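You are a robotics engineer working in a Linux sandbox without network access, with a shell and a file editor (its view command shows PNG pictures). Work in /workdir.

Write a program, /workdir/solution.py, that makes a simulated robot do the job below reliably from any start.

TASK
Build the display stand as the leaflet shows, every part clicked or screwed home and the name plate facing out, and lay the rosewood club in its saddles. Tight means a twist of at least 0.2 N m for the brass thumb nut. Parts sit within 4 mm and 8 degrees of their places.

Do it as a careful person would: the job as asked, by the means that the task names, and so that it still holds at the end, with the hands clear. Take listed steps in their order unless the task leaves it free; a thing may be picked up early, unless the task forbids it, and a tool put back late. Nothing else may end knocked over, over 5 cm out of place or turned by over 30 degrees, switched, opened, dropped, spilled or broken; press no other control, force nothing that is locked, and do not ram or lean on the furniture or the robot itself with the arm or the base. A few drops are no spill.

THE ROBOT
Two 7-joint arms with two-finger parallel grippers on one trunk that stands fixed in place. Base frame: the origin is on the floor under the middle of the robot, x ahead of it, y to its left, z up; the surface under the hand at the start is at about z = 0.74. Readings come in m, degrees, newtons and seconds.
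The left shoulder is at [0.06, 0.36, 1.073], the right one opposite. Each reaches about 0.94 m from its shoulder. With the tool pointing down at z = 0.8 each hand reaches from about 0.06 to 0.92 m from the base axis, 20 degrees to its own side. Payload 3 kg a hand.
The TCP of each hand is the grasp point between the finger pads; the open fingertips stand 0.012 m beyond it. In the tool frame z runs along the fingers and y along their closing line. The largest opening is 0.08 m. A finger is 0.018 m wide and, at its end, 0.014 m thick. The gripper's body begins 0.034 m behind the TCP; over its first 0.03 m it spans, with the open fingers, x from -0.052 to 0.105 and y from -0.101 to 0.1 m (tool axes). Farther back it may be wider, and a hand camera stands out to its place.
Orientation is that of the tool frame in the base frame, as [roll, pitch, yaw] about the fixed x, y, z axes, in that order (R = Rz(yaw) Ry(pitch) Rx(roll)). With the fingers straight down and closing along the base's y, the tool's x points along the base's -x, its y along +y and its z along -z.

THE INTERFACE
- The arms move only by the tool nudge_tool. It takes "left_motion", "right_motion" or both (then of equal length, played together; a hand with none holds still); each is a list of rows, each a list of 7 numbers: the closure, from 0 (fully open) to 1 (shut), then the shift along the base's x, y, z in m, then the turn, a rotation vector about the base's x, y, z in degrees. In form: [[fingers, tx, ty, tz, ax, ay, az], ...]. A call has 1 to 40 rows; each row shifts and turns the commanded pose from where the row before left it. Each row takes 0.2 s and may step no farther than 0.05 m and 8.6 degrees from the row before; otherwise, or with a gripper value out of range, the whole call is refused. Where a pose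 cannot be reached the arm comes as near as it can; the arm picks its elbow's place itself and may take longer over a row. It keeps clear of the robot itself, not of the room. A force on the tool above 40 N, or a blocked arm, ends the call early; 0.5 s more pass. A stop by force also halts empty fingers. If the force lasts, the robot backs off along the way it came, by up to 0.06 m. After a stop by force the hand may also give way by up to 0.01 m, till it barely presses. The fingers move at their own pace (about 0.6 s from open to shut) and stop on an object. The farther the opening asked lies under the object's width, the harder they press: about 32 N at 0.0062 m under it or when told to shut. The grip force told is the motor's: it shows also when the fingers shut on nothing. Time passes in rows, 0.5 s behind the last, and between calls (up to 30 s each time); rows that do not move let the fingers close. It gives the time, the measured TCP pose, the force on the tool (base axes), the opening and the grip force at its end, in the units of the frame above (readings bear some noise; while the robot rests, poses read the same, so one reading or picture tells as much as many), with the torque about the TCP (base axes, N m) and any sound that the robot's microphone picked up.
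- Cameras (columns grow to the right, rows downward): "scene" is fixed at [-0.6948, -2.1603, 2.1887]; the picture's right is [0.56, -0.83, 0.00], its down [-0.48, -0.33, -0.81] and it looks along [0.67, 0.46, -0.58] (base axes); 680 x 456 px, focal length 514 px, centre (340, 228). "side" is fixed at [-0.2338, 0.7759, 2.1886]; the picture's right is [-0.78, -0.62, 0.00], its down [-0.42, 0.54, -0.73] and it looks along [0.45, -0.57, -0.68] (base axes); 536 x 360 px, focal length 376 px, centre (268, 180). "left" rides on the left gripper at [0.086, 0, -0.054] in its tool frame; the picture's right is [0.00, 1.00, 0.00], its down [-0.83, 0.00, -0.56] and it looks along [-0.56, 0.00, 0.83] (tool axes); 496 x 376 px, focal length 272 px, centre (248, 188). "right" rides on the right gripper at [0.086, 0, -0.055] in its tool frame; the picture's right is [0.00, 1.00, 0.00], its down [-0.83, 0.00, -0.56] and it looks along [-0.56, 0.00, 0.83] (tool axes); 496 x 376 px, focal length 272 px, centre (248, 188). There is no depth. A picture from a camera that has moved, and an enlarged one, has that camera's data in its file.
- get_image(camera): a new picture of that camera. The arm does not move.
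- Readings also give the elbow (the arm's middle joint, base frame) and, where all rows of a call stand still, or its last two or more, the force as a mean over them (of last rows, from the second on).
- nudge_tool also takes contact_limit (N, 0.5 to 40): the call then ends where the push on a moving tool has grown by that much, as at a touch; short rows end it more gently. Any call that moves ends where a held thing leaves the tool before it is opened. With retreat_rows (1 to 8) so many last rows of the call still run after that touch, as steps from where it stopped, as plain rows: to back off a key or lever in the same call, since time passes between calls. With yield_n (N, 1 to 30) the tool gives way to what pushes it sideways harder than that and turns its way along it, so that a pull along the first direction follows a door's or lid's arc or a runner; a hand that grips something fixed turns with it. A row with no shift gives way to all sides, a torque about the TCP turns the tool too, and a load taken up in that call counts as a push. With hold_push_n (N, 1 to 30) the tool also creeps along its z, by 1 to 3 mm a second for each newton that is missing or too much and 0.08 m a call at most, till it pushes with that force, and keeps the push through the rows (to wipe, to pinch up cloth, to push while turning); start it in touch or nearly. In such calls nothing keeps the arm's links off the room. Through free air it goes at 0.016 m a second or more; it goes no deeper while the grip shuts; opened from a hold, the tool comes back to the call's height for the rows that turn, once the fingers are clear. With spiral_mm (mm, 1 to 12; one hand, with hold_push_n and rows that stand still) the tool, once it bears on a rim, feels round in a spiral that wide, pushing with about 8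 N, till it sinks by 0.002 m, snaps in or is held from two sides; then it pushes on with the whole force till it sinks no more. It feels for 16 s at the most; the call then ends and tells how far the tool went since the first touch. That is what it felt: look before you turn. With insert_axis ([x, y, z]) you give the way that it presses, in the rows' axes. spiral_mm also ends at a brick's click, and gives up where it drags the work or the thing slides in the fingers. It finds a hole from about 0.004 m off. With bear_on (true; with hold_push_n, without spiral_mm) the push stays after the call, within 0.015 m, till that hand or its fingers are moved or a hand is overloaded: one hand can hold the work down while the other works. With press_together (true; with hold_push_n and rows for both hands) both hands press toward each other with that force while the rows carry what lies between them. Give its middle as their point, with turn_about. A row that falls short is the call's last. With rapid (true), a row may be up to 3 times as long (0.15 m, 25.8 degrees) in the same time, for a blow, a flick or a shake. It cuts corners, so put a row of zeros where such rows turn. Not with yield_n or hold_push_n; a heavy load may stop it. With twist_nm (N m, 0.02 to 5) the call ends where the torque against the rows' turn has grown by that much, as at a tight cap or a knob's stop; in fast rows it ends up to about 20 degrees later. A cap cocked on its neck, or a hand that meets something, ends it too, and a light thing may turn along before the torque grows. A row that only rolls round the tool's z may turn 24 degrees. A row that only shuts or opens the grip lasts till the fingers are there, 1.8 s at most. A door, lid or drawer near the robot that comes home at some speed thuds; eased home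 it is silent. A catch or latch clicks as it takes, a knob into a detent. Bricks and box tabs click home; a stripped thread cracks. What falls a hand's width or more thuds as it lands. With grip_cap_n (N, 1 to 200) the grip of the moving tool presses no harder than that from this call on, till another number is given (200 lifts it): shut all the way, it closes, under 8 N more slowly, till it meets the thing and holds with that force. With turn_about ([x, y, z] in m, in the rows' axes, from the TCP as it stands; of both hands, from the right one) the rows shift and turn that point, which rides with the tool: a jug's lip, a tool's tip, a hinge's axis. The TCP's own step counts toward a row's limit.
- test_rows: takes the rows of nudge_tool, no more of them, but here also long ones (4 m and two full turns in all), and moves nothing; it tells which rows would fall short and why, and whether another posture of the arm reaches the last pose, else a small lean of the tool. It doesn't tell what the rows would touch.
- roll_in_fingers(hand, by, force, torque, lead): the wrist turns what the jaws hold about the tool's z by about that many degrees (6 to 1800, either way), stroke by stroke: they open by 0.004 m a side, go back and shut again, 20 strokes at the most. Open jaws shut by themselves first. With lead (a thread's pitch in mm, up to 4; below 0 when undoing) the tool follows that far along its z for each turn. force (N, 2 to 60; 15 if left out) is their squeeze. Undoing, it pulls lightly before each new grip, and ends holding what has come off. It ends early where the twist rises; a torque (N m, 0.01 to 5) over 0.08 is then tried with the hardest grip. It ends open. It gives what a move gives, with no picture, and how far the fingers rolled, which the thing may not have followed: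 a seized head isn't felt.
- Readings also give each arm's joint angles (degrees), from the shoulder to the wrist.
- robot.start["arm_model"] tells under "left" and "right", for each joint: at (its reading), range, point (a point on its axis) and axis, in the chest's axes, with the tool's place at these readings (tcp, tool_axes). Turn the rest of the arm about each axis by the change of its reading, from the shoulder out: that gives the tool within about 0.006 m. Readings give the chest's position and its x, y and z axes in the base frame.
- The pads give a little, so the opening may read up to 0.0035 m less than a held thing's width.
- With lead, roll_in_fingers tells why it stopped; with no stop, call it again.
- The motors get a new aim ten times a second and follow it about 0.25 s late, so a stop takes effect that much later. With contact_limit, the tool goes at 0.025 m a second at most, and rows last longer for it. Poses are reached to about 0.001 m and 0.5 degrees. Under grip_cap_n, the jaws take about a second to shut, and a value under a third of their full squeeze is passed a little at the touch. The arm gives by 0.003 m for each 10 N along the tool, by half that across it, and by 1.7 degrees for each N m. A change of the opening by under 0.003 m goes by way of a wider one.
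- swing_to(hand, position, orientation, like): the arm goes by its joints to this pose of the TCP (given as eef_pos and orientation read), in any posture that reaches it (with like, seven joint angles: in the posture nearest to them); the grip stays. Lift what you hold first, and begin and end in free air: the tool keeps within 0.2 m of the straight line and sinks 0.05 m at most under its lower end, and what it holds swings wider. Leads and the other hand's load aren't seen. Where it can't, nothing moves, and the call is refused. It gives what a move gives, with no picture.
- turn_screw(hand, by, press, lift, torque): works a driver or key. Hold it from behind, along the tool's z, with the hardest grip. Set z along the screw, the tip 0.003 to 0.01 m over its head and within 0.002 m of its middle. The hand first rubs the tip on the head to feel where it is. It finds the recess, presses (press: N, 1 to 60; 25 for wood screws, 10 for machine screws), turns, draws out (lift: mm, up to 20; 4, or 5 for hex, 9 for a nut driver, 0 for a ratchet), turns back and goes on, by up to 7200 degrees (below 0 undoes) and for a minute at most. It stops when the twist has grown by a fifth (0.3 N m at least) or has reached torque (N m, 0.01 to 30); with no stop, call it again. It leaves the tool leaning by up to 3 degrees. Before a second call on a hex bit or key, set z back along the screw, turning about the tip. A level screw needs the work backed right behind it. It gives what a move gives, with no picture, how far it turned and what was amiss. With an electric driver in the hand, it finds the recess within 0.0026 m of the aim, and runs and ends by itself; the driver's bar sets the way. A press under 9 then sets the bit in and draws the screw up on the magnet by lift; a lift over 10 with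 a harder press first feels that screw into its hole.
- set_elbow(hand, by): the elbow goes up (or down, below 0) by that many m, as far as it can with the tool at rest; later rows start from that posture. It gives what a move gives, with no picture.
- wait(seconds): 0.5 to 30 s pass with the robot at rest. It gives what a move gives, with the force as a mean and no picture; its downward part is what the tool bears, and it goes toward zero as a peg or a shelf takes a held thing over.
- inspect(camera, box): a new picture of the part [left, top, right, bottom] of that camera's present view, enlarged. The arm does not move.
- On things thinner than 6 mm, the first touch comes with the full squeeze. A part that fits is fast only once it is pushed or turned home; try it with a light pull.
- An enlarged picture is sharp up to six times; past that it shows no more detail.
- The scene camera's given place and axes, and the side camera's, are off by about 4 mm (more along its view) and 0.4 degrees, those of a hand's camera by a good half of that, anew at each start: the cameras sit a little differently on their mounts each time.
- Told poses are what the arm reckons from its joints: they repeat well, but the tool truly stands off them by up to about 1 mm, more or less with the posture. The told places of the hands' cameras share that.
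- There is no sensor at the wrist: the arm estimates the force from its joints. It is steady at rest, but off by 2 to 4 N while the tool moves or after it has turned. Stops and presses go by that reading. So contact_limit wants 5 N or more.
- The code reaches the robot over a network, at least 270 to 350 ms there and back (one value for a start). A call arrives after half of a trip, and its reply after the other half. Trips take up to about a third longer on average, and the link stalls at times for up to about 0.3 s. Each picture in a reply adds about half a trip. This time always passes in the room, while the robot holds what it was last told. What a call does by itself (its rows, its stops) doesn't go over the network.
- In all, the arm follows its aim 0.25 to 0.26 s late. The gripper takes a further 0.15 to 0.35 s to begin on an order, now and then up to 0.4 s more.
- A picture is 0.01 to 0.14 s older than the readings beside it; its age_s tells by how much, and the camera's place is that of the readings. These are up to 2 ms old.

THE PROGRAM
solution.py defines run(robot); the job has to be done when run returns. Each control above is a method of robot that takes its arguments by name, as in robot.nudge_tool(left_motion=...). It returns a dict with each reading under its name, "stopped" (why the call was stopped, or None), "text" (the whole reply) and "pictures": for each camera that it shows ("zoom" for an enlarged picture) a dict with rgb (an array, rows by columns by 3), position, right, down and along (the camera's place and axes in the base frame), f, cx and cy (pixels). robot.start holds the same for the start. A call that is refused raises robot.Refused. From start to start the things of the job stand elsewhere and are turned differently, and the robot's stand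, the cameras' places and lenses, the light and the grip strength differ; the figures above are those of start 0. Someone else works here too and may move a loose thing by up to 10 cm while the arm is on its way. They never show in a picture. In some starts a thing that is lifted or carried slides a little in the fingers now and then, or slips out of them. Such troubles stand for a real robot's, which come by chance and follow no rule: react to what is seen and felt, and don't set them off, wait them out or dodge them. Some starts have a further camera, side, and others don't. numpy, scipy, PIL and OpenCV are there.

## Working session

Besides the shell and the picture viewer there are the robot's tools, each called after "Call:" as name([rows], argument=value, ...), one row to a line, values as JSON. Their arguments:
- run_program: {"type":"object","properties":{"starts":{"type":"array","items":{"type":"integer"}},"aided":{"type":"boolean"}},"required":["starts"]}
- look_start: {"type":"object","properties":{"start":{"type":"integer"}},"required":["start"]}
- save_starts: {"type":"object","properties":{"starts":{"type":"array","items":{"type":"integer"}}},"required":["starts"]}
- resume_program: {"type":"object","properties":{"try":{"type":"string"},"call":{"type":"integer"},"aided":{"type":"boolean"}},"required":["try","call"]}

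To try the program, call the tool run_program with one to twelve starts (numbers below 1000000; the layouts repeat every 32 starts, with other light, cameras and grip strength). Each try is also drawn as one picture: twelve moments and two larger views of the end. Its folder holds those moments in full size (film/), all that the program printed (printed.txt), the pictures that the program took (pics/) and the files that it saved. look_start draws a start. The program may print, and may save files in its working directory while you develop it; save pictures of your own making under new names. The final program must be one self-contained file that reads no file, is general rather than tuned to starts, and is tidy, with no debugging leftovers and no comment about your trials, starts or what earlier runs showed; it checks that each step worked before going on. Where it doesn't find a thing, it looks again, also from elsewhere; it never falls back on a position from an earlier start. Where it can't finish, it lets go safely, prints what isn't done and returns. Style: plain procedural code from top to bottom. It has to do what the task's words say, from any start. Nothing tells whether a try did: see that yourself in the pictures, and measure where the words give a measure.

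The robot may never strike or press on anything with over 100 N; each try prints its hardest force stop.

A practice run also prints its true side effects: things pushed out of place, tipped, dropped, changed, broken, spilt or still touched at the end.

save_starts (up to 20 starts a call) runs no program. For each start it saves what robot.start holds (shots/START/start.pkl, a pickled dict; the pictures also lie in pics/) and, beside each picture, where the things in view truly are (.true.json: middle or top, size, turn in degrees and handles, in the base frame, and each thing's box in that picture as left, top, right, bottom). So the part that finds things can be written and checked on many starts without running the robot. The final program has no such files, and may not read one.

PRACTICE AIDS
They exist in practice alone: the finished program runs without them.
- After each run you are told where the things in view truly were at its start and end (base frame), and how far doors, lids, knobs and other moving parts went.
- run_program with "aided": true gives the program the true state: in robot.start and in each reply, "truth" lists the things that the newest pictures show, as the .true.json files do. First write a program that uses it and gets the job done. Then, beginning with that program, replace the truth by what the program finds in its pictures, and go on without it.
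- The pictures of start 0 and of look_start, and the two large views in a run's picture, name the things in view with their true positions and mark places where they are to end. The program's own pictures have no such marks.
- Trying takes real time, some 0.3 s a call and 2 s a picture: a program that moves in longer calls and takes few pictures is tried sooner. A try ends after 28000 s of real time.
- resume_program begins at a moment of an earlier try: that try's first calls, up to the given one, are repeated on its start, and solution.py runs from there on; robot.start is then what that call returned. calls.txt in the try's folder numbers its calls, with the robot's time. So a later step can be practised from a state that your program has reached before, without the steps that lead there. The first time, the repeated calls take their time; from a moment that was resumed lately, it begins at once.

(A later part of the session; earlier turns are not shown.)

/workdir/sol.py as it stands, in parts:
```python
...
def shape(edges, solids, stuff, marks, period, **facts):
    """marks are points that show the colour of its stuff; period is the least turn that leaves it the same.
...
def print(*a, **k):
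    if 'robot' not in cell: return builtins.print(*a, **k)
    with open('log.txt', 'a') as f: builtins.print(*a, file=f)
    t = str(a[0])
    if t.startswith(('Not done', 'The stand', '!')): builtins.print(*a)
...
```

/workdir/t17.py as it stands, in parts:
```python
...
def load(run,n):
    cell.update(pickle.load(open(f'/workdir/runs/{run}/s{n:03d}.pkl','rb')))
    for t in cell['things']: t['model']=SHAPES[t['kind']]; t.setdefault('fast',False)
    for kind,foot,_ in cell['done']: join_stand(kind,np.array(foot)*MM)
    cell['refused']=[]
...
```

```bash
cd /workdir && cat src/h_steps.py
```

```text
# ---------------------------------------------------------------- handling the parts

LEAD = 0.0015 / 360  # how far a nut goes down its stud for each degree
TIGHT = 0.35  # the twist, in N m, by which a nut is felt to be tight


def holds(hand, width):
    return max(width - 0.007, 0.002) < finger_gap(hand) < width + 0.004


def clear_of(hand, part, pose):
    """The tool's pose, drawn back upward till the fingertips are just above the part."""
    away = unit(UP - pose[:3, 1] * pose[2, 1])
    tips = carry_points(pose, finger_points(finger_gap(hand)))[:, 2].min()
    top = min(corners(part)[:, 2].max(), pose[2, 3] + 0.025)
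    return shifted(pose, max(top + 0.006 - tips, 0.012) * away)


def backed_off(pose, distance):
    return shifted(pose, -distance * pose[:3, 2])


def refuse(hand, place):
    cell['refused'].append((hand, place))
    return False


def can_carry_out(plan):
    """Tests the arms' whole ways, and bars the stance where one would fall short."""
    hand, grip = plan['hand'], plan['grip']
    source, target = plan['source'] @ grip['pose'], plan['target'] @ grip['pose']
    way = route(hand, tool(hand), source) + [source]
    if not can_follow(hand, way):
        return refuse(hand, source)
    carry = low_route(hand, source, target, plan['part'], grip)
    if not can_follow(hand, way + carry[::len(carry) // 10 + 1] + [target]):
        return refuse(hand, target)
    if plan['aim'] != 'other hand':
        return True
    taker, place = other_hand(hand), plan['target'] @ plan['taken']['pose']
    return can_follow(taker, route(taker, tool(taker), backed_off(place, 0.14)) + [place]) or refuse(taker, place)


def workable_plan(parts, seat):
    for attempt in range(25):
        plans = itertools.chain([choose_plan(parts, seat)], map(righting_plan, parts), map(dragging_plan, parts))
        plan = next(filter(None, plans), None)
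        if plan is None:
            return None
        park(other_hand(plan['hand']))
        if np.abs(reading(plan['hand'], 'joint angles')[2]) > 45 or attempt == 3 or plan['aim'] == 'other hand':
            park(plan['hand'])
        if can_carry_out(plan):
            return plan
    return None


def in_hand(part):
    """Tells whether the part is still held, if only by a thinner piece; goes looking for it if it has slipped out."""
    if 'held' in part and not holds(part['hand'], part['width']):
        hand, grasp = part['hand'], inverse(part.pop('held'))
        gap = set_gap(hand, 0)
        print('! SLIPPED', part['kind'], cell['robot'].n, tool(hand)[:3, 3], gap)  # DEV
        if gap > 0.002:
            slide = 0.85 * room_to_slide(part, grasp) if gap < part['width'] else 0
            part['pose'] = shifted(part['pose'], -slide * UP)
            part.update(width=gap + 0.001, held=inverse(tool(hand)) @ part['pose'])
        else:
            find_again(part, middle(part))
    return 'held' in part


def pick_up(plan):
    """Looks at the part from afar and from close by, and grips it; tells whether it is in the hand."""
    hand, part, grip = plan['hand'], plan['part'], plan['grip']
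    spin, planned = inverse(part['pose']) @ plan['source'], plan['source'] @ grip['pose']
    ask_gap(hand, grip['width'] + SLACK)
    if not travel(hand, planned):
        return refuse(hand, planned)
    for close in (False, True):
        if not still_there(hand, part):
            found = find_again(part, middle(part), part['pose'])
            if found and 'examined' in part and apart(found['pose'], part['pose']) < 0.002:
                found['faint'] = True
            return False
        place = part['pose'] @ spin @ grip['pose']
        if apart(place, planned) > 0.005 or np.linalg.norm(turn_between(place, planned)) > 12:
            return False
        move(hand, place if close else clear_of(hand, part, place), pace=0.003 if close else 0.005, contact_limit=7)
    if apart(tool(hand), place) < 0.0025:
        set_gap(hand, 0)
    if not holds(hand, grip['width']):
        set_gap(hand, grip['width'] + SLACK)
        move(hand, clear_of(hand, part, tool(hand)), pace=0.005)
        find_again(part, middle(part), part['pose'])
        return refuse(hand, planned)
    part.update(hand=hand, width=grip['width'], held=inverse(tool(hand)) @ part['pose'] @ spin)
    return True


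def carry_to(plan, pose):
    """Carries the part to above a pose; tells whether it has come there."""
    hand, part = plan['hand'], plan['part']
    park(other_hand(hand))
    grip = dict(plan['grip'], pose=inverse(part['held']))
    way = low_route(hand, tool(hand), pose @ grip['pose'], part, grip)
    print('    carry', len(way), 'heights', [round((p[2, 3] - cell['table']) * 1e3) for p in way[::4]])  # DEV
    if move(hand, way[0], pace=0.008, settle=0):
        move(hand, *way[1:], pace=0.016)
    if apart(tool(hand), way[-1]) > 0.003: print('    short', (tool(hand) - way[-1])[:3, 3], turn_between(tool(hand), way[-1]), reading(hand, 'ft_force'))  # DEV
    return in_hand(part) and apart(tool(hand), way[-1]) < 0.01


def let_go(part):
    hand = part['hand']
    del part['held']
    set_gap(hand, part['width'] + SLACK)
    move(hand, clear_of(hand, part, tool(hand)), pace=0.008)


def lower(hand, goal):
    """Lowers the tool gently till it meets something; gives its height above the goal."""
    move(hand, shifted(goal, -0.004 * UP), pace=0.002, settle=0, contact_limit=6)
    return tool(hand)[2, 3] - goal[2, 3]


def set_aside(plan):
    """Puts the part down on the table: where the plan has it wait, or else where there is room, or where it was."""
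    hand, part = plan['hand'], plan['part']
    elsewhere = itertools.islice(resting_places(part, hand, plan['grip'], plan['rest'], 0.3), 0, 24, 6)
    for spot in itertools.chain([plan['target']] * (plan['aim'] == 'table'), elsewhere, [plan['source']]):
        if carry_to(plan, spot):
            sighted = sight_held(part, take_view(hand, corners(part, 0.012)))
            goal = spot @ inverse(part['held'])
            move(hand, shifted(goal, 0.01 * UP), pace=0.005, contact_limit=6)
            if (lower(hand, goal) < 0.006 or not sighted) and in_hand(part):
                let_go(part)
                if lean(part['pose']) > 4 or not sighted or part['kind'] == 'plate':
                    find_again(part, middle(part))
                else:
                    part['pose'] = frame((*part['pose'][:2, 3], spot[2, 3]), turn('z', heading(part['pose'][:3, 0])))
        if not in_hand(part):
            return


def drag(plan):
    """Presses the fingertips on the part and draws it along; then looks where it has come to lie."""
    hand, part = plan['hand'], plan['part']
    start, shift = plan['source'] @ plan['grip']['pose'], (plan['target'] - plan['source'])[:3, 3]
    ask_gap(hand, SLACK)
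    if travel(hand, start) and move(hand, shifted(start, 0.008 * UP), pace=0.005, contact_limit=7):
        lower(hand, shifted(start, -0.004 * UP))
        pressed = shifted(tool(hand), -0.0025 * UP)
        move(hand, pressed, shifted(pressed, shift), pace=0.002)
    refuse(hand, start)
    find_again(part, middle(part) + shift / 2, plan['target'])


def hand_over(plan):
    """Holds the part out to the other hand, which takes it by its top and stands it on the table."""
    giver, taker, part, grip = plan['hand'], other_hand(plan['hand']), plan['part'], plan['taken']
    sight_held(part, take_view(giver, corners(part, 0.012)))
    if not carry_to(plan, plan['target']):
        return
    ask_gap(taker, grip['width'] + SLACK)
    arrived = move(taker, *route(taker, tool(taker), backed_off(part['pose'] @ grip['pose'], 0.14)))
    for distance in 0.08, 0.04, 0:
        arrived = arrived and holds(giver, part['width'])
        if arrived:
            fingers = hand_as_thing(tool(giver), finger_gap(giver))
            sight_held(part, take_view(taker, corners(part, 0.012)), [fingers])
            arrived = move(taker, backed_off(part['pose'] @ grip['pose'], distance), pace=0.005, contact_limit=7)
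    if arrived and set_gap(taker, 0) and holds(taker, grip['width']):
        part.update(hand=taker, width=grip['width'], held=inverse(tool(taker)) @ part['pose'])
        plan.update(hand=taker, grip=grip, rest=np.eye(3))
    else:
        refuse(giver, plan['source'] @ plan['grip']['pose'])
    free = other_hand(plan['hand'])
    set_gap(free, max(finger_gap(free), cell['opening'][free]) + SLACK)
    move(free, backed_off(tool(free), 0.13), pace=0.01)


def turned_about(pose, point, degrees):
    return frame(point, turn('z', degrees)) @ frame(-point) @ pose


def screw_tight(part, home):
    """Runs the nut down its stud, stroke by stroke, and on till it is tight; if that is at its home, it is fast."""
    hand, width = part['hand'], part['width']
    first, axis, obstacles = tool(hand), part['pose'][:3, 3], others_than(part)
    height, sunk, stops = part['pose'][2, 3] - home[2, 3], 0, 0

    def pose_at(angle, sink):
        return shifted(turned_about(first, axis, angle), -min(sink, height) * UP)

    def is_free(angle):
        pose = pose_at(angle, height)
        room = room_for(carry_points(pose, hand_points(width + SLACK)), obstacles)
        return arm_ease(hand, pose) > 0.5 * arm_ease(hand, first) and room > 0.3

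    def stroke(end, step, lead, **options):
        start = turn_between(first, tool(hand))[2]
        angles = np.linspace(start, end, int(abs(end - start) / step) + 2)[1:]
        move(hand, *(pose_at(angle, sunk + (behind - angle) * lead) for angle in angles), settle=1, **options)

    ahead, behind = (way * max([0, *itertools.takewhile(lambda step: is_free(way * step), range(10, 101, 10))])
                     for way in (-1, 1))
    print('    strokes', ahead, behind, round(height * 1e3, 1))  # DEV
    if behind - ahead < 20:
        refuse(hand, first)
        return
    stroke(behind, 7, 0)
    while stops < 6 and sunk < height + 0.003:
        free_run = (height - 0.002 - sunk) / LEAD
        end = max(ahead, behind - max(free_run, 45))
        if free_run > 45:
            stroke(end, 7, LEAD)
        else:
            stroke(end, 3, LEAD, twist_nm=TIGHT)
            if cell['reading']['stopped']:
                stroke(end, 3, LEAD)
                stops += 1
            else:
                stops = max(stops - 1, 0)
        sunk += (behind - end) * LEAD
        print('      stroke', round(behind - end), 'sum', round(sunk / LEAD), stops, reading(hand, 'wrist_torque')[2])  # DEV
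        set_gap(hand, width + 0.007)
        stroke(behind, 7, 0)
        set_gap(hand, 0)
        if not holds(hand, width):
            return
    set_gap(hand, width + 0.007)
    views = [take_view(hand, corners(part, 0.012))]
    pose, share = fit(dict(part, pose=home), views, obstacles, (1, 1, 4, 0.01, 0.01, 0.01), (4, 2.5, 1.5, 1),
                      [frame(rise * MM * UP) for rise in (3, 6, 9)])
    note('screwed', dict(part, pose=home), pose, share, share, views)  # DEV
    part['fast'] = pose[2, 3] - home[2, 3] < 0.0025 if share > 0.3 else stops >= 6


def hook_in(part, goal):
    """Dips one end of the plate into its slot and draws it against the slot's end, so that the other end clears."""
    hand, home = part['hand'], goal @ part['held']
    over, dipped, drawn, level = (home @ frame((along * MM, 0, rise * MM), turn('y', tilt)) @ inverse(part['held'])
                                  for along, rise, tilt in ((-2.5, 18, 4), (-2.5, 11, 4), (1.5, 11, 4), (1.5, 7, 0)))
    move(hand, over, pace=0.003)
    if move(hand, dipped, pace=0.002, contact_limit=6):
        move(hand, drawn, level, pace=0.0008)
    print('    hooked', ((tool(hand) - level)[:3, 3] * 1e3).round(1), reading(hand, 'ft_force'))  # DEV


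def push_home(part, goal):
    """Lowers the part into its seat, feels for the hole if it meets the rim, and presses; tells whether it is in."""
    hand, clicks, since = part['hand'], part['model']['clicks'], cell['clicks']
    height = lower(hand, goal)
    print('    lowered', ((tool(hand) - goal)[:3, 3] * 1e3).round(1))  # DEV
    if part['kind'] == 'club':
        return height < 0.007
    if height > 0.003:
        nudge(hand, still_rows(hand, 3), hold_push_n=8, spiral_mm=3, insert_axis=[0, 0, -1])
    for force in 14, 25:
        if tool(hand)[2, 3] - goal[2, 3] < 0.005 and holds(hand, part['width']):
            move(hand, shifted(tool(hand), -0.01 * UP), pace=0.002, settle=0, contact_limit=force)
        print('    pressed', ((tool(hand) - goal)[:3, 3] * 1e3).round(1))  # DEV
        height, part['fast'] = tool(hand)[2, 3] - goal[2, 3], clicks and cell['clicks'] > since
        if part['fast'] or (height < 0.0025 and not clicks):
            return True
    return height < 0.0015


def bring_home(plan, seat, depth):
    """Sights the held part over its seat (given in the stand's frame), and pushes it home or sets it on its thread."""
    hand, part, stand = plan['hand'], plan['part'], cell['stand']
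    if not carry_to(plan, stand['pose'] @ seat):
        return False
    view = take_view(hand)
    if not sight_held(part, view) or not sight_stand([view]):
        return False
    for _ in range(3):
        move(hand, shifted(stand['pose'] @ seat @ inverse(part['held']), (depth + 0.01) * UP), pace=0.008)
        if not in_hand(part):
            return False
        around = np.vstack([corners(part, 0.008), corners(dict(part, pose=stand['pose'] @ seat), 0.006)])
        views = [take_view(hand), take_view(hand, around)]
        if not sight_held(part, views[1]) or not sight_stand(views, 0.2):
            return False
        goal = stand['pose'] @ seat @ inverse(part['held'])
        move(hand, shifted(goal, (depth + 0.003) * UP), pace=0.003, contact_limit=8)
        if part['kind'] == 'plate':
            hook_in(part, goal)
        if part['kind'] == 'nut':
            arrived = abs(lower(hand, shifted(goal, depth * UP))) < 0.0025
        else:
            arrived = push_home(part, goal)
        if arrived or not holds(hand, part['width']):
            return part['fast'] or in_hand(part)
        move(hand, shifted(tool(hand), 0.008 * UP), pace=0.004)
    return False


def shows_as_known(hand, part):
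    views, spin = [take_view(hand, corners(part, 0.012))], min(3, spin_doubt(part['model']))
    pose, share = fit(part, views, others_than(part), (3, 3, 2, 2, 2, spin), (5, 3, 1.5, 1))
    note('seated', part, pose, share, share, views)  # DEV
    return share > 0.4 and apart(pose, part['pose']) < 0.0025 and lean(pose) < 4


def is_seated(hand, part, seat):
    """Looks at a part that has been let go, from several sides if in doubt, and tells whether it sits in its seat."""
    in_place = sight_stand([take_view(hand)])
    if not in_place:
        find_stand_again()
    part['pose'] = home = cell['stand']['pose'] @ seat
    at_a_glance = in_place and part['kind'] not in ('nut', 'plate', 'club')
    if not part['fast'] and not (at_a_glance and shows_as_known(hand, part)):
        found = find_again(part, middle(part), home)
        if not found or part['kind'] == 'nut':
            return False
        error = inverse(home) @ found['pose']
        spun = abs(wrap(heading(error[:3, 0]), part['model']['period'])) if part['model']['period'] else 0
        offset = (middle(found) - middle(part)) * (1, 1, 0.55 if part['kind'] == 'club' else 1)
        if np.linalg.norm(offset) > 0.0035 or max(lean(error), spun) > 7:
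            return False
        part = found
    cell['things'] = others_than(part)
    return True


def join_stand(kind, foot):
    """From now on a part of this kind counts as a piece of the stand."""
    stand, pieces = cell['stand']['model'], SHAPES[kind]
    edges, solids = (np.c_[rows[:, :3] + foot, rows[:, 3:]] for rows in (pieces['edges'], pieces['solids']))
    cell['stand']['model'] = shape([stand['edges'], edges], np.vstack([stand['solids'], solids]),
                                   stand['stuff'], stand['marks'], 360, floors=stand['floors'])


def mount(kind, foot, depth):
    """Carries out one step of the leaflet; tells whether the part is in its place."""
    cell['refused'], dead_ends = [], 0
    for _ in range(24):
        snapshot()  # DEV
        if not things_of(kind) and not look_for(kind):
            return False
        part = things_of(kind)[0]
        if kind in ('plate', 'club') and 'examined' not in part:
            find_again(part, middle(part), part['pose'])
            continue
        home = cell['stand']['pose'] @ frame(foot)
        threaded = [nut for nut in things_of(kind) if kind == 'nut' and np.hypot(*(nut['pose'] - home)[:2, 3]) < 0.005]
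        plan = workable_plan(threaded or things_of(kind), home)
        stuck = plan is None or (threaded and plan['aim'] != 'seat')
        dead_ends += bool(stuck or 'last_resort' in plan)
        if dead_ends > 4:
            return False
        if stuck:
            cell['refused'] = []
            find_again(part, middle(part))
            continue
        hand, part, seat = plan['hand'], plan['part'], inverse(cell['stand']['pose']) @ plan['target']
        print('  plan', hand, plan['aim'], round(plan['cost'], 2), plan['source'][:3, 3], tool_angles(hand, plan['source'] @ plan['grip']['pose']).round(), plan['target'][:3, 3], tool_angles(hand, plan['target'] @ plan['grip']['pose']).round(), round(lean(plan['target'])))  # DEV
        if plan['aim'] == 'drag':
            drag(plan)
            continue
        if not pick_up(plan):
            continue
        if plan['aim'] == 'other hand':
            hand_over(plan)
        elif plan['aim'] == 'seat' and (threaded or bring_home(plan, seat, depth)):
            if kind == 'nut':
                screw_tight(part, cell['stand']['pose'] @ seat)
            let_go(part)
            if is_seated(hand, part, seat):
                return True
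        if in_hand(part):
            set_aside(plan)
            if 'held' in part:
                return False
            if plan['aim'] == 'seat':
                find_stand_again()
    return False


def run(robot):
    chest = np.array(robot.start['chest position'])
    cell.update(robot=robot, reading=robot.start, things=[], done=[], refused=[], clicks=0, table=0.74,
                mount={}, lens={}, opening=dict.fromkeys(HANDS, WIDEST),
                shoulder={hand: chest + (0.06, 0.36 * SIDE[hand], 0) for hand in HANDS})
    try:
        if survey():
            build()
    except robot.Refused as refusal:
        print('The robot refused:', refusal)
    finish()


def build():
    for kind, foot, depth in STEPS[len(cell['done']):]:
        print('STEP', kind, foot, cell['reading']['time_s'], time.strftime('%H:%M:%S'))  # DEV
        if not mount(kind, np.array(foot) * MM, depth * MM):
            break
        join_stand(kind, np.array(foot) * MM)
        cell['done'].append((kind, foot, depth))


def finish():
    """Puts down what is still held, takes the hands clear and tells what isn't done."""
    for part in cell['things']:
        if 'held' in part:
            hand = part['hand']
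            lower(hand, shifted(tool(hand), (cell['table'] - corners(part)[:, 2].min()) * UP))
            let_go(part)
    for hand in HANDS:
        park(hand)
    left = [kind for kind, _, _ in STEPS[len(cell['done']):]]
    print('Not done: ' + ', '.join(left) if left else 'The stand is built and the club is on it.')
```

View /workdir/runs/038_start172/scene1.png

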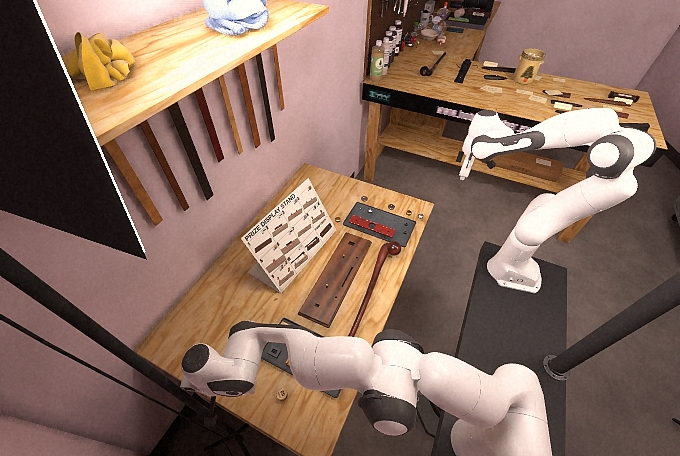

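```bash
cd /workdir && ls runs/038_start172 runs/038_start172/film; cat x_hit.py; cat runs/038_start172/printed.txt | tail -40; cat src/dev_tools.py; cat mkres.py
```

```text
runs/038_start172:
calls.txt
film
film.png
log.txt
pics
printed.txt
scene0.png
scene1.png
scene2.png
side0.png
side1.png
side2.png
solution.py

runs/038_start172/film:
00_0s.png
01_7s.png
02_7s.png
03_14s.png
04_14s.png
05_19s.png
06_19s.png
07_20s.png
08_25s.png
09_26s.png
10_26s.png
11_26s.png
def run(robot):
    chest = np.array(robot.start['chest position'])
    cell.update(robot=Spy(robot), reading=robot.start, things=[], done=[], refused=[], clicks=0, table=0.74,
                mount={}, lens={}, opening=dict.fromkeys(HANDS, WIDEST),
                shoulder={hand: chest + (0.06, 0.36 * SIDE[hand], 0) for hand in HANDS})
    VERBOSE[0] = 2
    hand = 'left'; park('right'); park(hand)
    poses = pickle.load(open('/workdir/pose.pkl', 'rb'))
    for n, pose in enumerate(poses):
        travel(hand, pose)
        print('!', n, tool(hand)[:3, 3], tool_angles(hand, tool(hand)), reading(hand, 'joint angles'), reading(hand, 'elbow'), cell['reading']['stopped'])
        for cam in 'scene', 'side':
            try: cv2.imwrite(f'{cam}{n}.png', list(robot.get_image(camera=cam)['pictures'].values())[0]['rgb'][:, :, ::-1])
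            except robot.Refused: pass
! 0 [0.823  0.5766 0.8594] [-160.1295  -20.0002   -0.3836] [ -19.3   50.2    4.4   80.6   -9.6   29.6 -169.7] [0.3408 0.4521 1.2121] None
! 1 [0.8025 0.5881 0.8597] [-67.4987  -0.5     -0.3   ] [-10.5  58.4 -11.   59.5   9.9  63.3 -88.3] [0.3631 0.4321 1.1701] stopped in row 18 (left hand): the force on the tool passed its limit at 40 N (the readings are from after the stop); the commanded pose is now the measured one
! 2 [0.821  0.5199 0.86  ] [60.4859 16.1    -0.0974] [ 16.8  58.6 -38.1  75.   25.8  46.1  40.6] [0.3649 0.3209 1.1821] None
import pickle, time
np.set_printoptions(suppress=True, linewidth=200, precision=4)
NAMES = {'walnut plinth': 'plinth', 'red leather panel': 'panel', 'wooden token': 'token', 'silver washer': 'washer', 'name plate': 'plate', 'rosewood club': 'club', 'brass thumb nut': 'nut', 'silver concho': 'concho'}
VERBOSE = [1]
import builtins, os
def print(*a, **k):
    if 'robot' not in cell: return builtins.print(*a, **k)
    with open('log.txt', 'a') as f: builtins.print(*a, file=f)
    t = str(a[0])
    if t.startswith(('Not done', 'The stand', '!')): builtins.print(*a)
def watch(T):
    seen = cell.setdefault('truth', [])
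    for t in T:
        if 'yaw' in t and not any(o['name'] == t['name'] and np.abs(np.subtract(o['centre'], t['centre'])).max() < 0.003 and abs(o['tilt'] - t['tilt']) < 3 for o in seen):
            held = [p for p in cell['things'] if 'held' in p and p['kind'] == NAMES.get(t['name'], t['name'])]
            if cell['reading']['time_s'] > 100 and not held: print('        truth', t['name'], t['centre'], 'yaw', t['yaw'], 'tilt', t['tilt'])
            seen.append(t)
class Spy:
    def __init__(self, robot): self.robot, self.start, self.Refused = robot, robot.start, robot.Refused; self.n = 0
    def __getattr__(self, name):
        def call(**k):
            self.n += 1
            r = getattr(self.robot, name)(**k)
            if r.get('truth') and r.get('pictures'): cell['last truth'] = r['truth']; watch(r['truth'])
            return r
        return call
real_run = run
def trace(name, arguments, reply):
    cell['calls'] = cell.get('calls', 0) + 1
    opts = {k: v for k, v in arguments.items() if 'motion' not in k}
    h = arguments.get('hand') or ('left' if 'left_motion' in arguments else 'right')
    known = ('eef_pos', 'orientation', 'ft_force', 'mean force', 'wrist_torque', 'finger_gap', 'grasp_force', 'joint angles', 'elbow', 'chest position', 'chest axes', 'time_s', 'truth', 'stops so far', 'head pan, tilt')
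    extra = [l for l in reply['text'].split('\n') if l.strip() and not l.split(':')[0].endswith(known) and 'joints allow' not in l]
    extra = ' '.join(extra).replace('the force on the tool changed by as much as was asked', 'TOUCH').replace("; the commanded pose now lies on the row's line, as far along as the tool got", '').replace('; the commanded pose is now the measured one', '')
    if VERBOSE[0] > 1 or (VERBOSE[0] and (extra or reply['stopped']) and 'twist_nm' not in opts):
        print('   ', f"#{cell['robot'].n}", round(reply['time_s'], 1), time.strftime('%M:%S'), name[:5], h[0], ' '.join(f'{k[:6]}={np.round(v, 3) if k != "hand" else ""}' for k, v in opts.items()), (reading(h, 'eef_pos') * 1e3).round(1), 'F', reading(h, 'ft_force'), 'gap', round(reply[h + '_finger_gap'] * 1e3, 1), '|', extra[:330])
def truth_things(T):
    out = []
    for t in T:
        kind = NAMES.get(t['name'], t['name'])
        if kind not in SHAPES: continue
        z = t['foot_top_z'][0]
        if kind == 'plinth': z += 0.024
        if kind == 'club': z = t['centre'][2] - 0.034
        if kind in SHAPES: out.append(dict(kind=kind, model=SHAPES[kind], pose=frame([*t['centre'][:2], z], turn('z', t['yaw'])), tilt=t['tilt']))
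    return out
def shot(h, name, box=None):
    r = cell['robot'].get_image(camera=h) if box is None else cell['robot'].inspect(camera=h, box=box)
    pic = list(r['pictures'].values())[0]
    pic['tool'] = tool(h); pic['gap'] = float(reading(h, 'finger_gap')); pic['truth'] = r.get('truth'); pic['hand'] = h
    cv2.imwrite(name + '.png', pic['rgb'][:, :, ::-1]); pickle.dump(pic, open(name + '.pkl', 'wb'))
    return r
NOMINAL = frame((0.0857, 0, -0.0548), np.array([(0, 1, 0), (-0.8269, 0, -0.5623), (-0.5623, 0, 0.8269)]).T)
def keep(view, picture, hand):
    cell['shots'] = n = cell.get('shots', 0) + 1
    view['n'] = n
    pickle.dump(dict(rgb=picture['rgb'], f=picture['f'], cx=picture['cx'], cy=picture['cy'], tool=view['tool'], gap=float(reading(hand, 'finger_gap')), hand=hand, mount=cell['mount'][hand], truth=cell.get('last truth')), open(f'v{n:03d}.pkl', 'wb'))
def load_view(f):
    p = pickle.load(open(f, 'rb'))
    cell.setdefault('mount', {h: NOMINAL for h in HANDS})
    if 'mount' in p: cell['mount'][p['hand']] = p['mount']
    v = make_view(p['hand'], p, p['tool'], p['gap']); v['rgb'] = p['rgb']; v['gap'] = p['gap']; v['hand'] = p['hand']; v['truth'] = p.get('truth')
    return v
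def draw(view, items, sc=1.0, others=()):
    im = view['image'].clip(0, 255).astype(np.uint8)[:, :, ::-1].copy() if 'rgb' not in view else view['rgb'][:, :, ::-1].copy()
    im[~view['clear']] = im[~view['clear']] // 2 + np.array([0, 0, 60], np.uint8)
    im = cv2.resize(im, None, fx=sc, fy=sc, interpolation=cv2.INTER_CUBIC)
    for thing in items:
        P, T = visible_edges(thing, view, [o for o in others if o is not thing]); pose = thing['pose']
        for u in project(view, carry_points(pose, P)):
            cv2.circle(im, (int((u[0] * sc - .5) * 16), int((u[1] * sc - .5) * 16)), 10, (0, 255, 0), -1, cv2.LINE_AA, 4)
    return im
def montage(ims, cols, name='m.png'):
    ims = list(ims) + [ims[0] * 0] * (-len(ims) % cols)
    cv2.imwrite(name, np.vstack([np.hstack(ims[i:i + cols]) for i in range(0, len(ims), cols)]))
def report():
    print('table', cell['table'], 'top', cell['table top'][:, 0].min(0), cell['table top'][:, 0].max(0))
    for t in cell['things']: print('   ', t['kind'], (t['pose'][:3, 3] * 1e3).round(1), round(heading(t['pose'][:3, 0]), 1), t.get('note', ())[:2])
def note(what, thing, pose, share, rating, views):
    d = inverse(thing['pose']) @ pose
    print(f"      {what} {thing['kind']} v{views[-1].get('n')} share {share:.2f} rating {rating:.2f} moved", (d[:3, 3] * 1e3).round(1), Rotation.from_matrix(d[:3, :3]).as_rotvec(degrees=True).round(1))
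    pickle.dump(dict(what=what, thing=thing, pose=pose, share=share, views=[v.get('n') for v in views], others=[o for o in cell['things'] if o['kind'] != thing['kind'] or apart(o['pose'], thing['pose']) > 0.02], table=cell['table']), open(f"n{views[-1].get('n'):03d}_{what}.pkl", 'wb'))

def snapshot(tag=''):
    n = cell['robot'].n
    state = {k: v for k, v in cell.items() if k not in ('robot', 'rated', 'overview', 'fits', 'fresh')}
    state['overview'] = [(v['n'], v['stop']) for v in cell['overview']]; state['home'] = cell.get('home', os.getcwd())
    state['overview'] = [(v.get('file', os.path.abspath(f"v{v['n']:03d}.pkl")), v['stop']) for v in cell['overview']]
    pickle.dump(state, open(f's{n:03d}.pkl', 'wb'))
    print('   snapshot', n, tag)
def restore(robot, folder, n):
    cell.update(pickle.load(open(f'/workdir/runs/{folder}/s{n:03d}.pkl', 'rb')))
    cell.update(robot=Spy(robot), reading=robot.start); cell['robot'].n = n
    mounts = dict(cell['mount']); views = []
    for f, stop in cell['overview']:
        if not f.startswith('/workdir'): f = f'/workdir/runs/{folder}/' + os.path.basename(f)
        views.append(dict(load_view(f), stop=stop, file=f, n=0))
    cell['overview'] = views; cell['mount'] = mounts
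    for t in cell['things']: t['model'] = SHAPES[t['kind']]; t.setdefault('fast', False)
    for kind, foot, _ in cell['done']: join_stand(kind, np.array(foot) * MM)
    import glob
    cell.setdefault('at first', pickle.load(open(sorted(glob.glob(f'/workdir/runs/{folder}/s*.pkl'))[0], 'rb'))['things'])

def judge(robot):
    T = []
    for cam in ('scene', 'side', 'left', 'right'):
        try: r = robot.get_image(camera=cam)
        except robot.Refused: continue
        for t in r.get('truth') or []:
            if 'yaw' in t and not any(o['name'] == t['name'] and np.abs(np.subtract(o['centre'], t['centre'])).max() < 0.003 for o in T): T.append(t)
    P = [t for t in T if t['name'] == 'walnut plinth']
    if not P: return
    into = inverse(frame([*P[0]['centre'][:2], P[0]['foot_top_z'][0] + 0.024], turn('z', P[0]['yaw']))); out = []
    for kind, foot, _ in ALL_STEPS:
        want = np.array(foot) * MM + SHAPES[kind]['bounds'].mean(0)
        c = [(np.linalg.norm(carry_points(into, t['centre']) - want), t) for t in T if NAMES.get(t['name'], t['name']) == kind]
        if not c: out.append(kind + ' unseen'); continue
        d, t = min(c, key=lambda e: e[0]); per = SHAPES[kind]['period']
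        spin = wrap(t['yaw'] - P[0]['yaw'], per) if per else 0
        if d > 0.0028 or t['tilt'] > 3 or abs(spin) > 3: out.append(f"{kind} off {((carry_points(into, t['centre']) - want) * 1e3).round(1)} tilt {t['tilt']} spin {spin}")
    print('! JUDGE', out)
ALL_STEPS = list(STEPS)
def run(robot):
    real_run(Spy(robot)); judge(robot)
import sys,subprocess
# mkres.py RUN N [steps] [verbose] [extra code file]
run,n=sys.argv[1],int(sys.argv[2]); steps=int(sys.argv[3]) if len(sys.argv)>3 else 99; verb=int(sys.argv[4]) if len(sys.argv)>4 else 1
extra=open(sys.argv[5]).read() if len(sys.argv)>5 else ''
open('x_resume.py','w').write(f'''
def prepare(): pass
{extra}
def run(robot):
    VERBOSE[0] = {verb}
    restore(robot, '{run}', {n})
    del STEPS[len(cell['done']) + {steps}:]
    prepare()
    build(); finish(); judge(robot)
''')
subprocess.run(['python','build.py','dev','x_resume.py'])
```

```bash
cd /workdir && python -c "
import cv2,numpy as np
r='runs/038_start172/'
a=[cv2.imread(r+f'scene{i}.png')[270:456,100:340] for i in range(3)]
a=[cv2.resize(x,None,fx=2.2,fy=2.2,interpolation=cv2.INTER_CUBIC) for x in a]
b=[cv2.imread(r+f'side{i}.png') for i in range(3)]
print([x.shape for x in a],[x.shape for x in b])
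b=[cv2.resize(x,(a[0].shape[1],int(x.shape[0]*a[0].shape[1]/x.shape[1]))) for x in b]
cv2.imwrite('m.png',np.vstack([np.hstack(a),np.hstack(b)]))
"; cat runs/038_start172/log.txt | tail -20; cat runs/038_start172/calls.txt | tail -20 | cut -c1-200
```

```text
[(409, 528, 3), (409, 528, 3), (409, 528, 3)] [(360, 536, 3), (360, 536, 3), (360, 536, 3)]
    #1 3.1 21:24 nudge r  [ 360.6 -599.5 1020.3] F [-0.9  1.8  1. ] gap 80.1 | 
    #2 7.1 21:26 nudge l  [ 360.6  599.3 1020.2] F [0.8 0.1 2.4] gap 80.1 | 
    #3 13.9 21:30 nudge l  [823.  576.6 859.4] F [3.1 3.2 3.3] gap 80.1 | 
! 0 [0.823  0.5766 0.8594] [-160.1295  -20.0002   -0.3836] [ -19.3   50.2    4.4   80.6   -9.6   29.6 -169.7] [0.3408 0.4521 1.2121] None
    #4 19.2 21:35 nudge l  [802.5 588.1 859.7] F [3.5 3.8 1.8] gap 80.1 | stopped in row 18 (left hand): the force on the tool passed its limit at 40 N (the readings are from after the stop)
! 1 [0.8025 0.5881 0.8597] [-67.4987  -0.5     -0.3   ] [-10.5  58.4 -11.   59.5   9.9  63.3 -88.3] [0.3631 0.4321 1.1701] stopped in row 18 (left hand): the force on the tool passed its limit at 40 N (the readings are from after the stop); the commanded pose is now the measured one
    #5 25.3 21:40 nudge l  [821.  519.9 860. ] F [-0.1 -1.4  1.3] gap 80.1 | 
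! 2 [0.821  0.5199 0.86  ] [60.4859 16.1    -0.0974] [ 16.8  58.6 -38.1  75.   25.8  46.1  40.6] [0.3649 0.3209 1.1821] None
1 3.1 s nudge_tool
2 7.1 s nudge_tool
3 13.9 s nudge_tool
4 14.2 s get_image
5 14.7 s get_image
6 19.2 s nudge_tool
7 19.6 s get_image
8 20.1 s get_image
9 25.3 s nudge_tool
10 25.6 s get_image
11 26.1 s get_image
```

View /workdir/m.png

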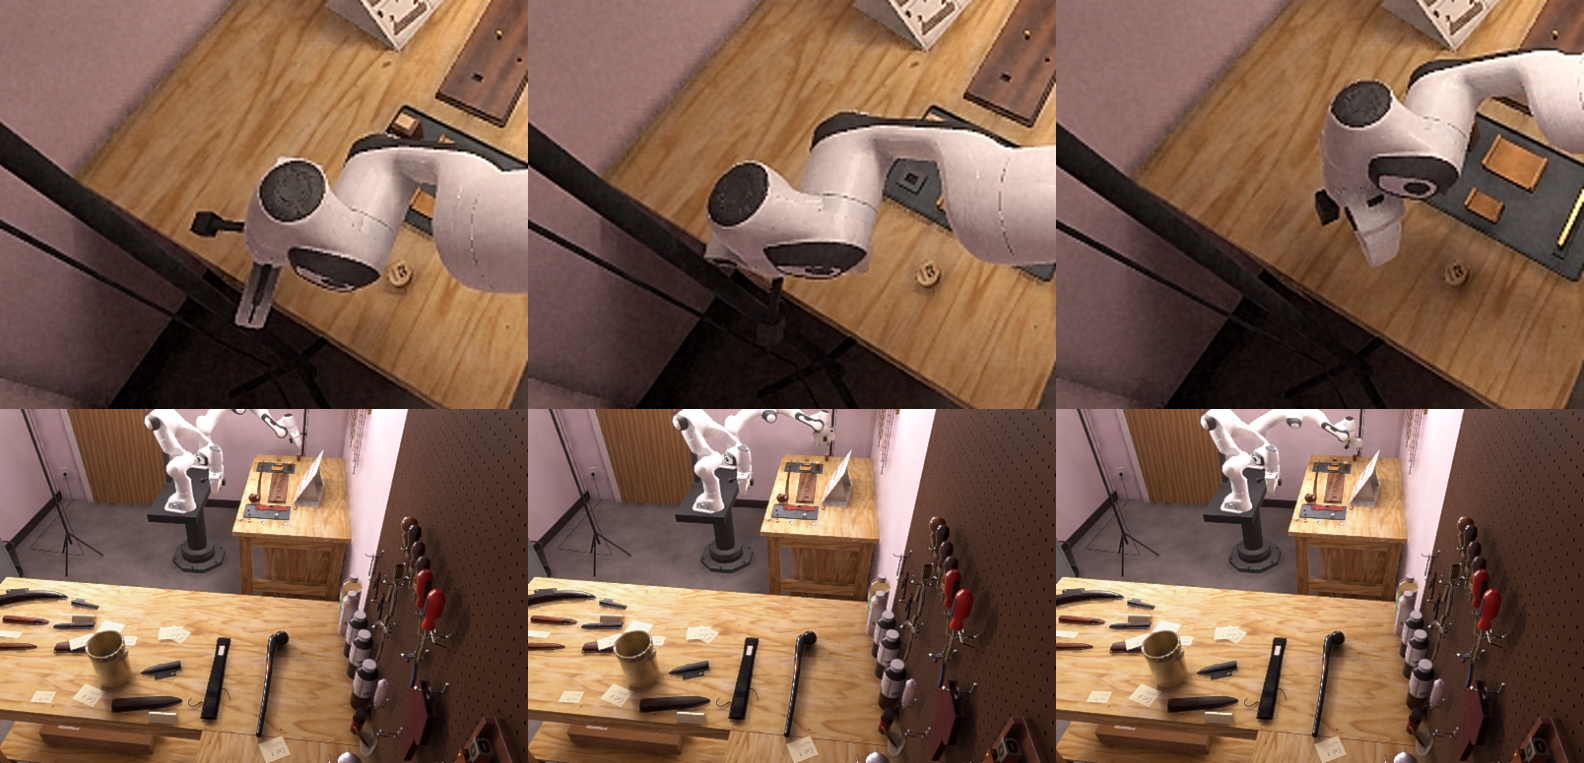

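```bash
cd /workdir && ls runs/038_start172/pics shots | head -80; cat runs/038_start172/pics/000_scene.json; grep -h "^table" runs/03[47]*/log.txt
```

```text
runs/038_start172/pics:
000_left.json
000_left.png
000_right.json
000_right.png
000_scene.json
000_scene.png
000_side.json
000_side.png
006_scene.json
006_scene.png
007_side.json
007_side.png
010_scene.json
010_scene.png
011_side.json
011_side.png
014_scene.json
014_scene.png
015_side.json
015_side.png

shots:
0
1
10
11
12
13
14
15
16
17
18
19
2
20
21
22
23
24
25
26
27
28
29
3
30
31
4
5
6
7
8
9
{"position": [0.3825, 0.6871, 1.9222], "right": [-0.8989, -0.4382, 0.0], "down": [-0.3276, 0.672, -0.6641], "along": [0.291, -0.5969, -0.7477], "f": 318.3, "cx": 340.0, "cy": 228.0, "age_s": 0.06}table 0.7401663864675341 top [ 0.4   -0.636] [1.196 0.62 ]
table 0.7401334220076418 top [ 0.452 -0.688] [1.216 0.568]
table 0.7403881280324872 top [ 0.352 -0.492] [1.156 0.768]
table 0.7399514559177415 top [ 0.452 -0.584] [1.232 0.668]
table 0.7402699345686135 top [ 0.4   -0.584] [1.216 0.668]
table 0.7404445108066071 top [ 0.452 -0.584] [1.232 0.668]
table 0.7399480610725169 top [ 0.452 -0.636] [1.224 0.62 ]
table 0.740320542994556 top [ 0.5   -0.636] [1.224 0.62 ]
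table 0.739860982146525 top [ 0.352 -0.584] [1.152 0.668]
table 0.7400200977683403 top [ 0.4   -0.636] [1.212 0.62 ]
table 0.7397284195294809 top [ 0.452 -0.584] [1.228 0.668]
table 0.7402414889628215 top [ 0.4   -0.492] [1.204 0.768]
table 0.7403392427057924 top [ 0.452 -0.636] [1.22 0.62]
table 0.7402079725855387 top [ 0.544 -0.492] [1.228 0.764]
table 0.7399533065090662 top [ 0.352 -0.584] [1.152 0.668]
table 0.7396447344037964 top [ 0.352 -0.492] [1.152 0.768]
table 0.739812269316876 top [ 0.4   -0.492] [1.204 0.768]
table 0.7400182445218676 top [ 0.4   -0.584] [1.2   0.668]
table 0.7402118419010062 top [ 0.352 -0.536] [1.152 0.716]
table 0.7398786629735207 top [ 0.4   -0.636] [1.204 0.62 ]
```

```bash
cd /workdir && cat > t34.py <<'E'
import json,numpy as np,cv2
r='runs/038_start172/pics/'
def ray(j,u,v):
    return np.array(j['position']), np.array(j['along'])+np.array(j['right'])*(u-j['cx'])/j['f']+np.array(j['down'])*(v-j['cy'])/j['f']
a=json.load(open(r+'000_scene.json'));b=json.load(open(r+'000_side.json'))
im=cv2.imread(r+'000_side.png'); cv2.imwrite('m.png',np.hstack([cv2.resize(im[0:120,240:380],None,fx=5,fy=5,interpolation=cv2.INTER_CUBIC),cv2.resize(cv2.imread(r+'000_scene.png')[256:456,0:300],None,fx=3,fy=3,interpolation=cv2.INTER_CUBIC)]))
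for ua in ((0,268),(100,335),(170,388)):
  p,d=ray(a,*ua);q,e=ray(b,305,25)
  s=np.linalg.solve(np.c_[d[:2],-e[:2]],(q-p)[:2]);print(p+s[0]*d)
E
python t34.py; grep "^table" runs/037_start172/log.txt
```

```text
[0.83481754 0.67051126 1.61150399]
[0.83492435 0.6657106  1.41060714]
[0.83486451 0.66839989 1.1154228 ]
table 0.7403392427057924 top [ 0.452 -0.636] [1.22 0.62]
```

View /workdir/m.png

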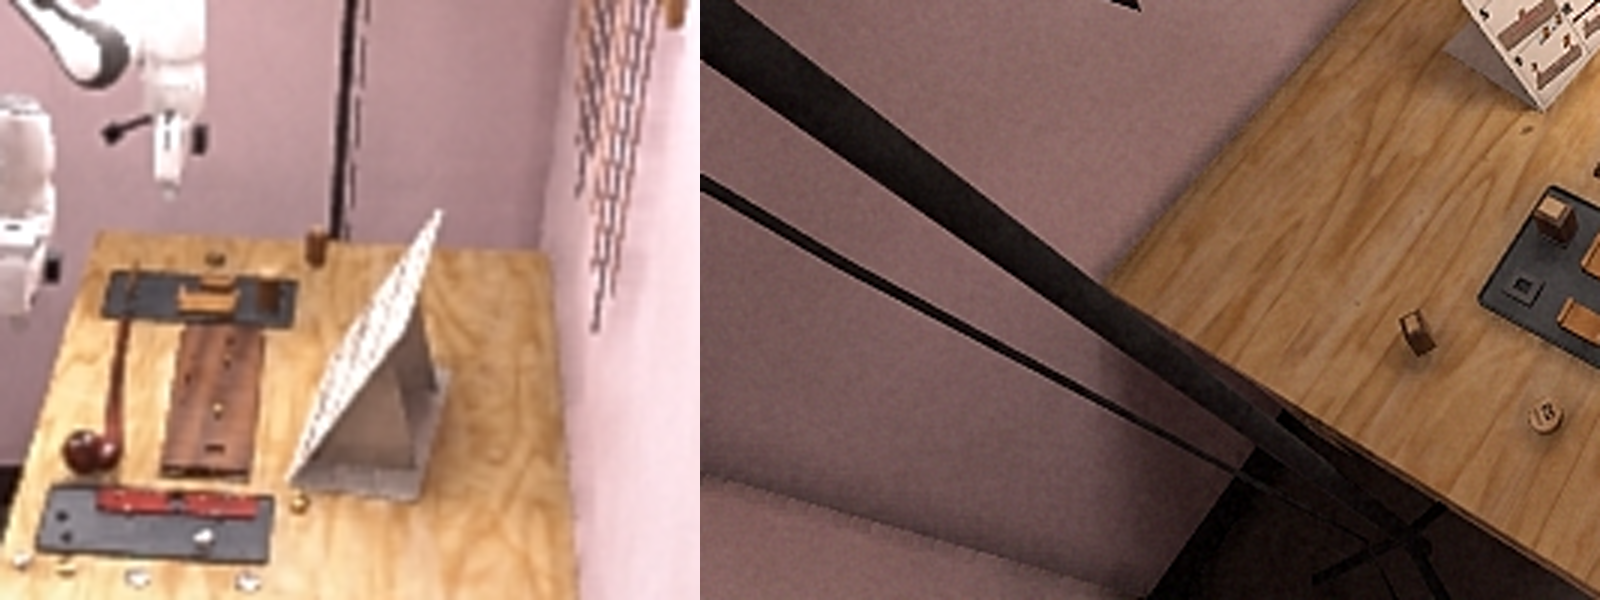

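```bash
cd /workdir && ls shots/0 shots/0/pics; python -c "
import cv2,numpy as np,glob
ims=[cv2.resize(cv2.imread(glob.glob(f'shots/{i}/pics/*scene.png')[0]),(408,274),interpolation=cv2.INTER_AREA) for i in range(32)]
for i,im in enumerate(ims): cv2.putText(im,str(i),(5,20),0,0.7,(0,255,0),2)
cv2.imwrite('m.png',np.vstack([np.hstack(ims[i:i+4]) for i in range(0,16,4)]))
cv2.imwrite('m2.png',np.vstack([np.hstack(ims[i:i+4]) for i in range(16,32,4)]))
"
```

```text
shots/0:
pics
start.pkl

shots/0/pics:
000_left.json
000_left.png
000_left.true.json
000_right.json
000_right.png
000_right.true.json
000_scene.json
000_scene.png
000_scene.true.json
000_side.json
000_side.png
000_side.true.json
```

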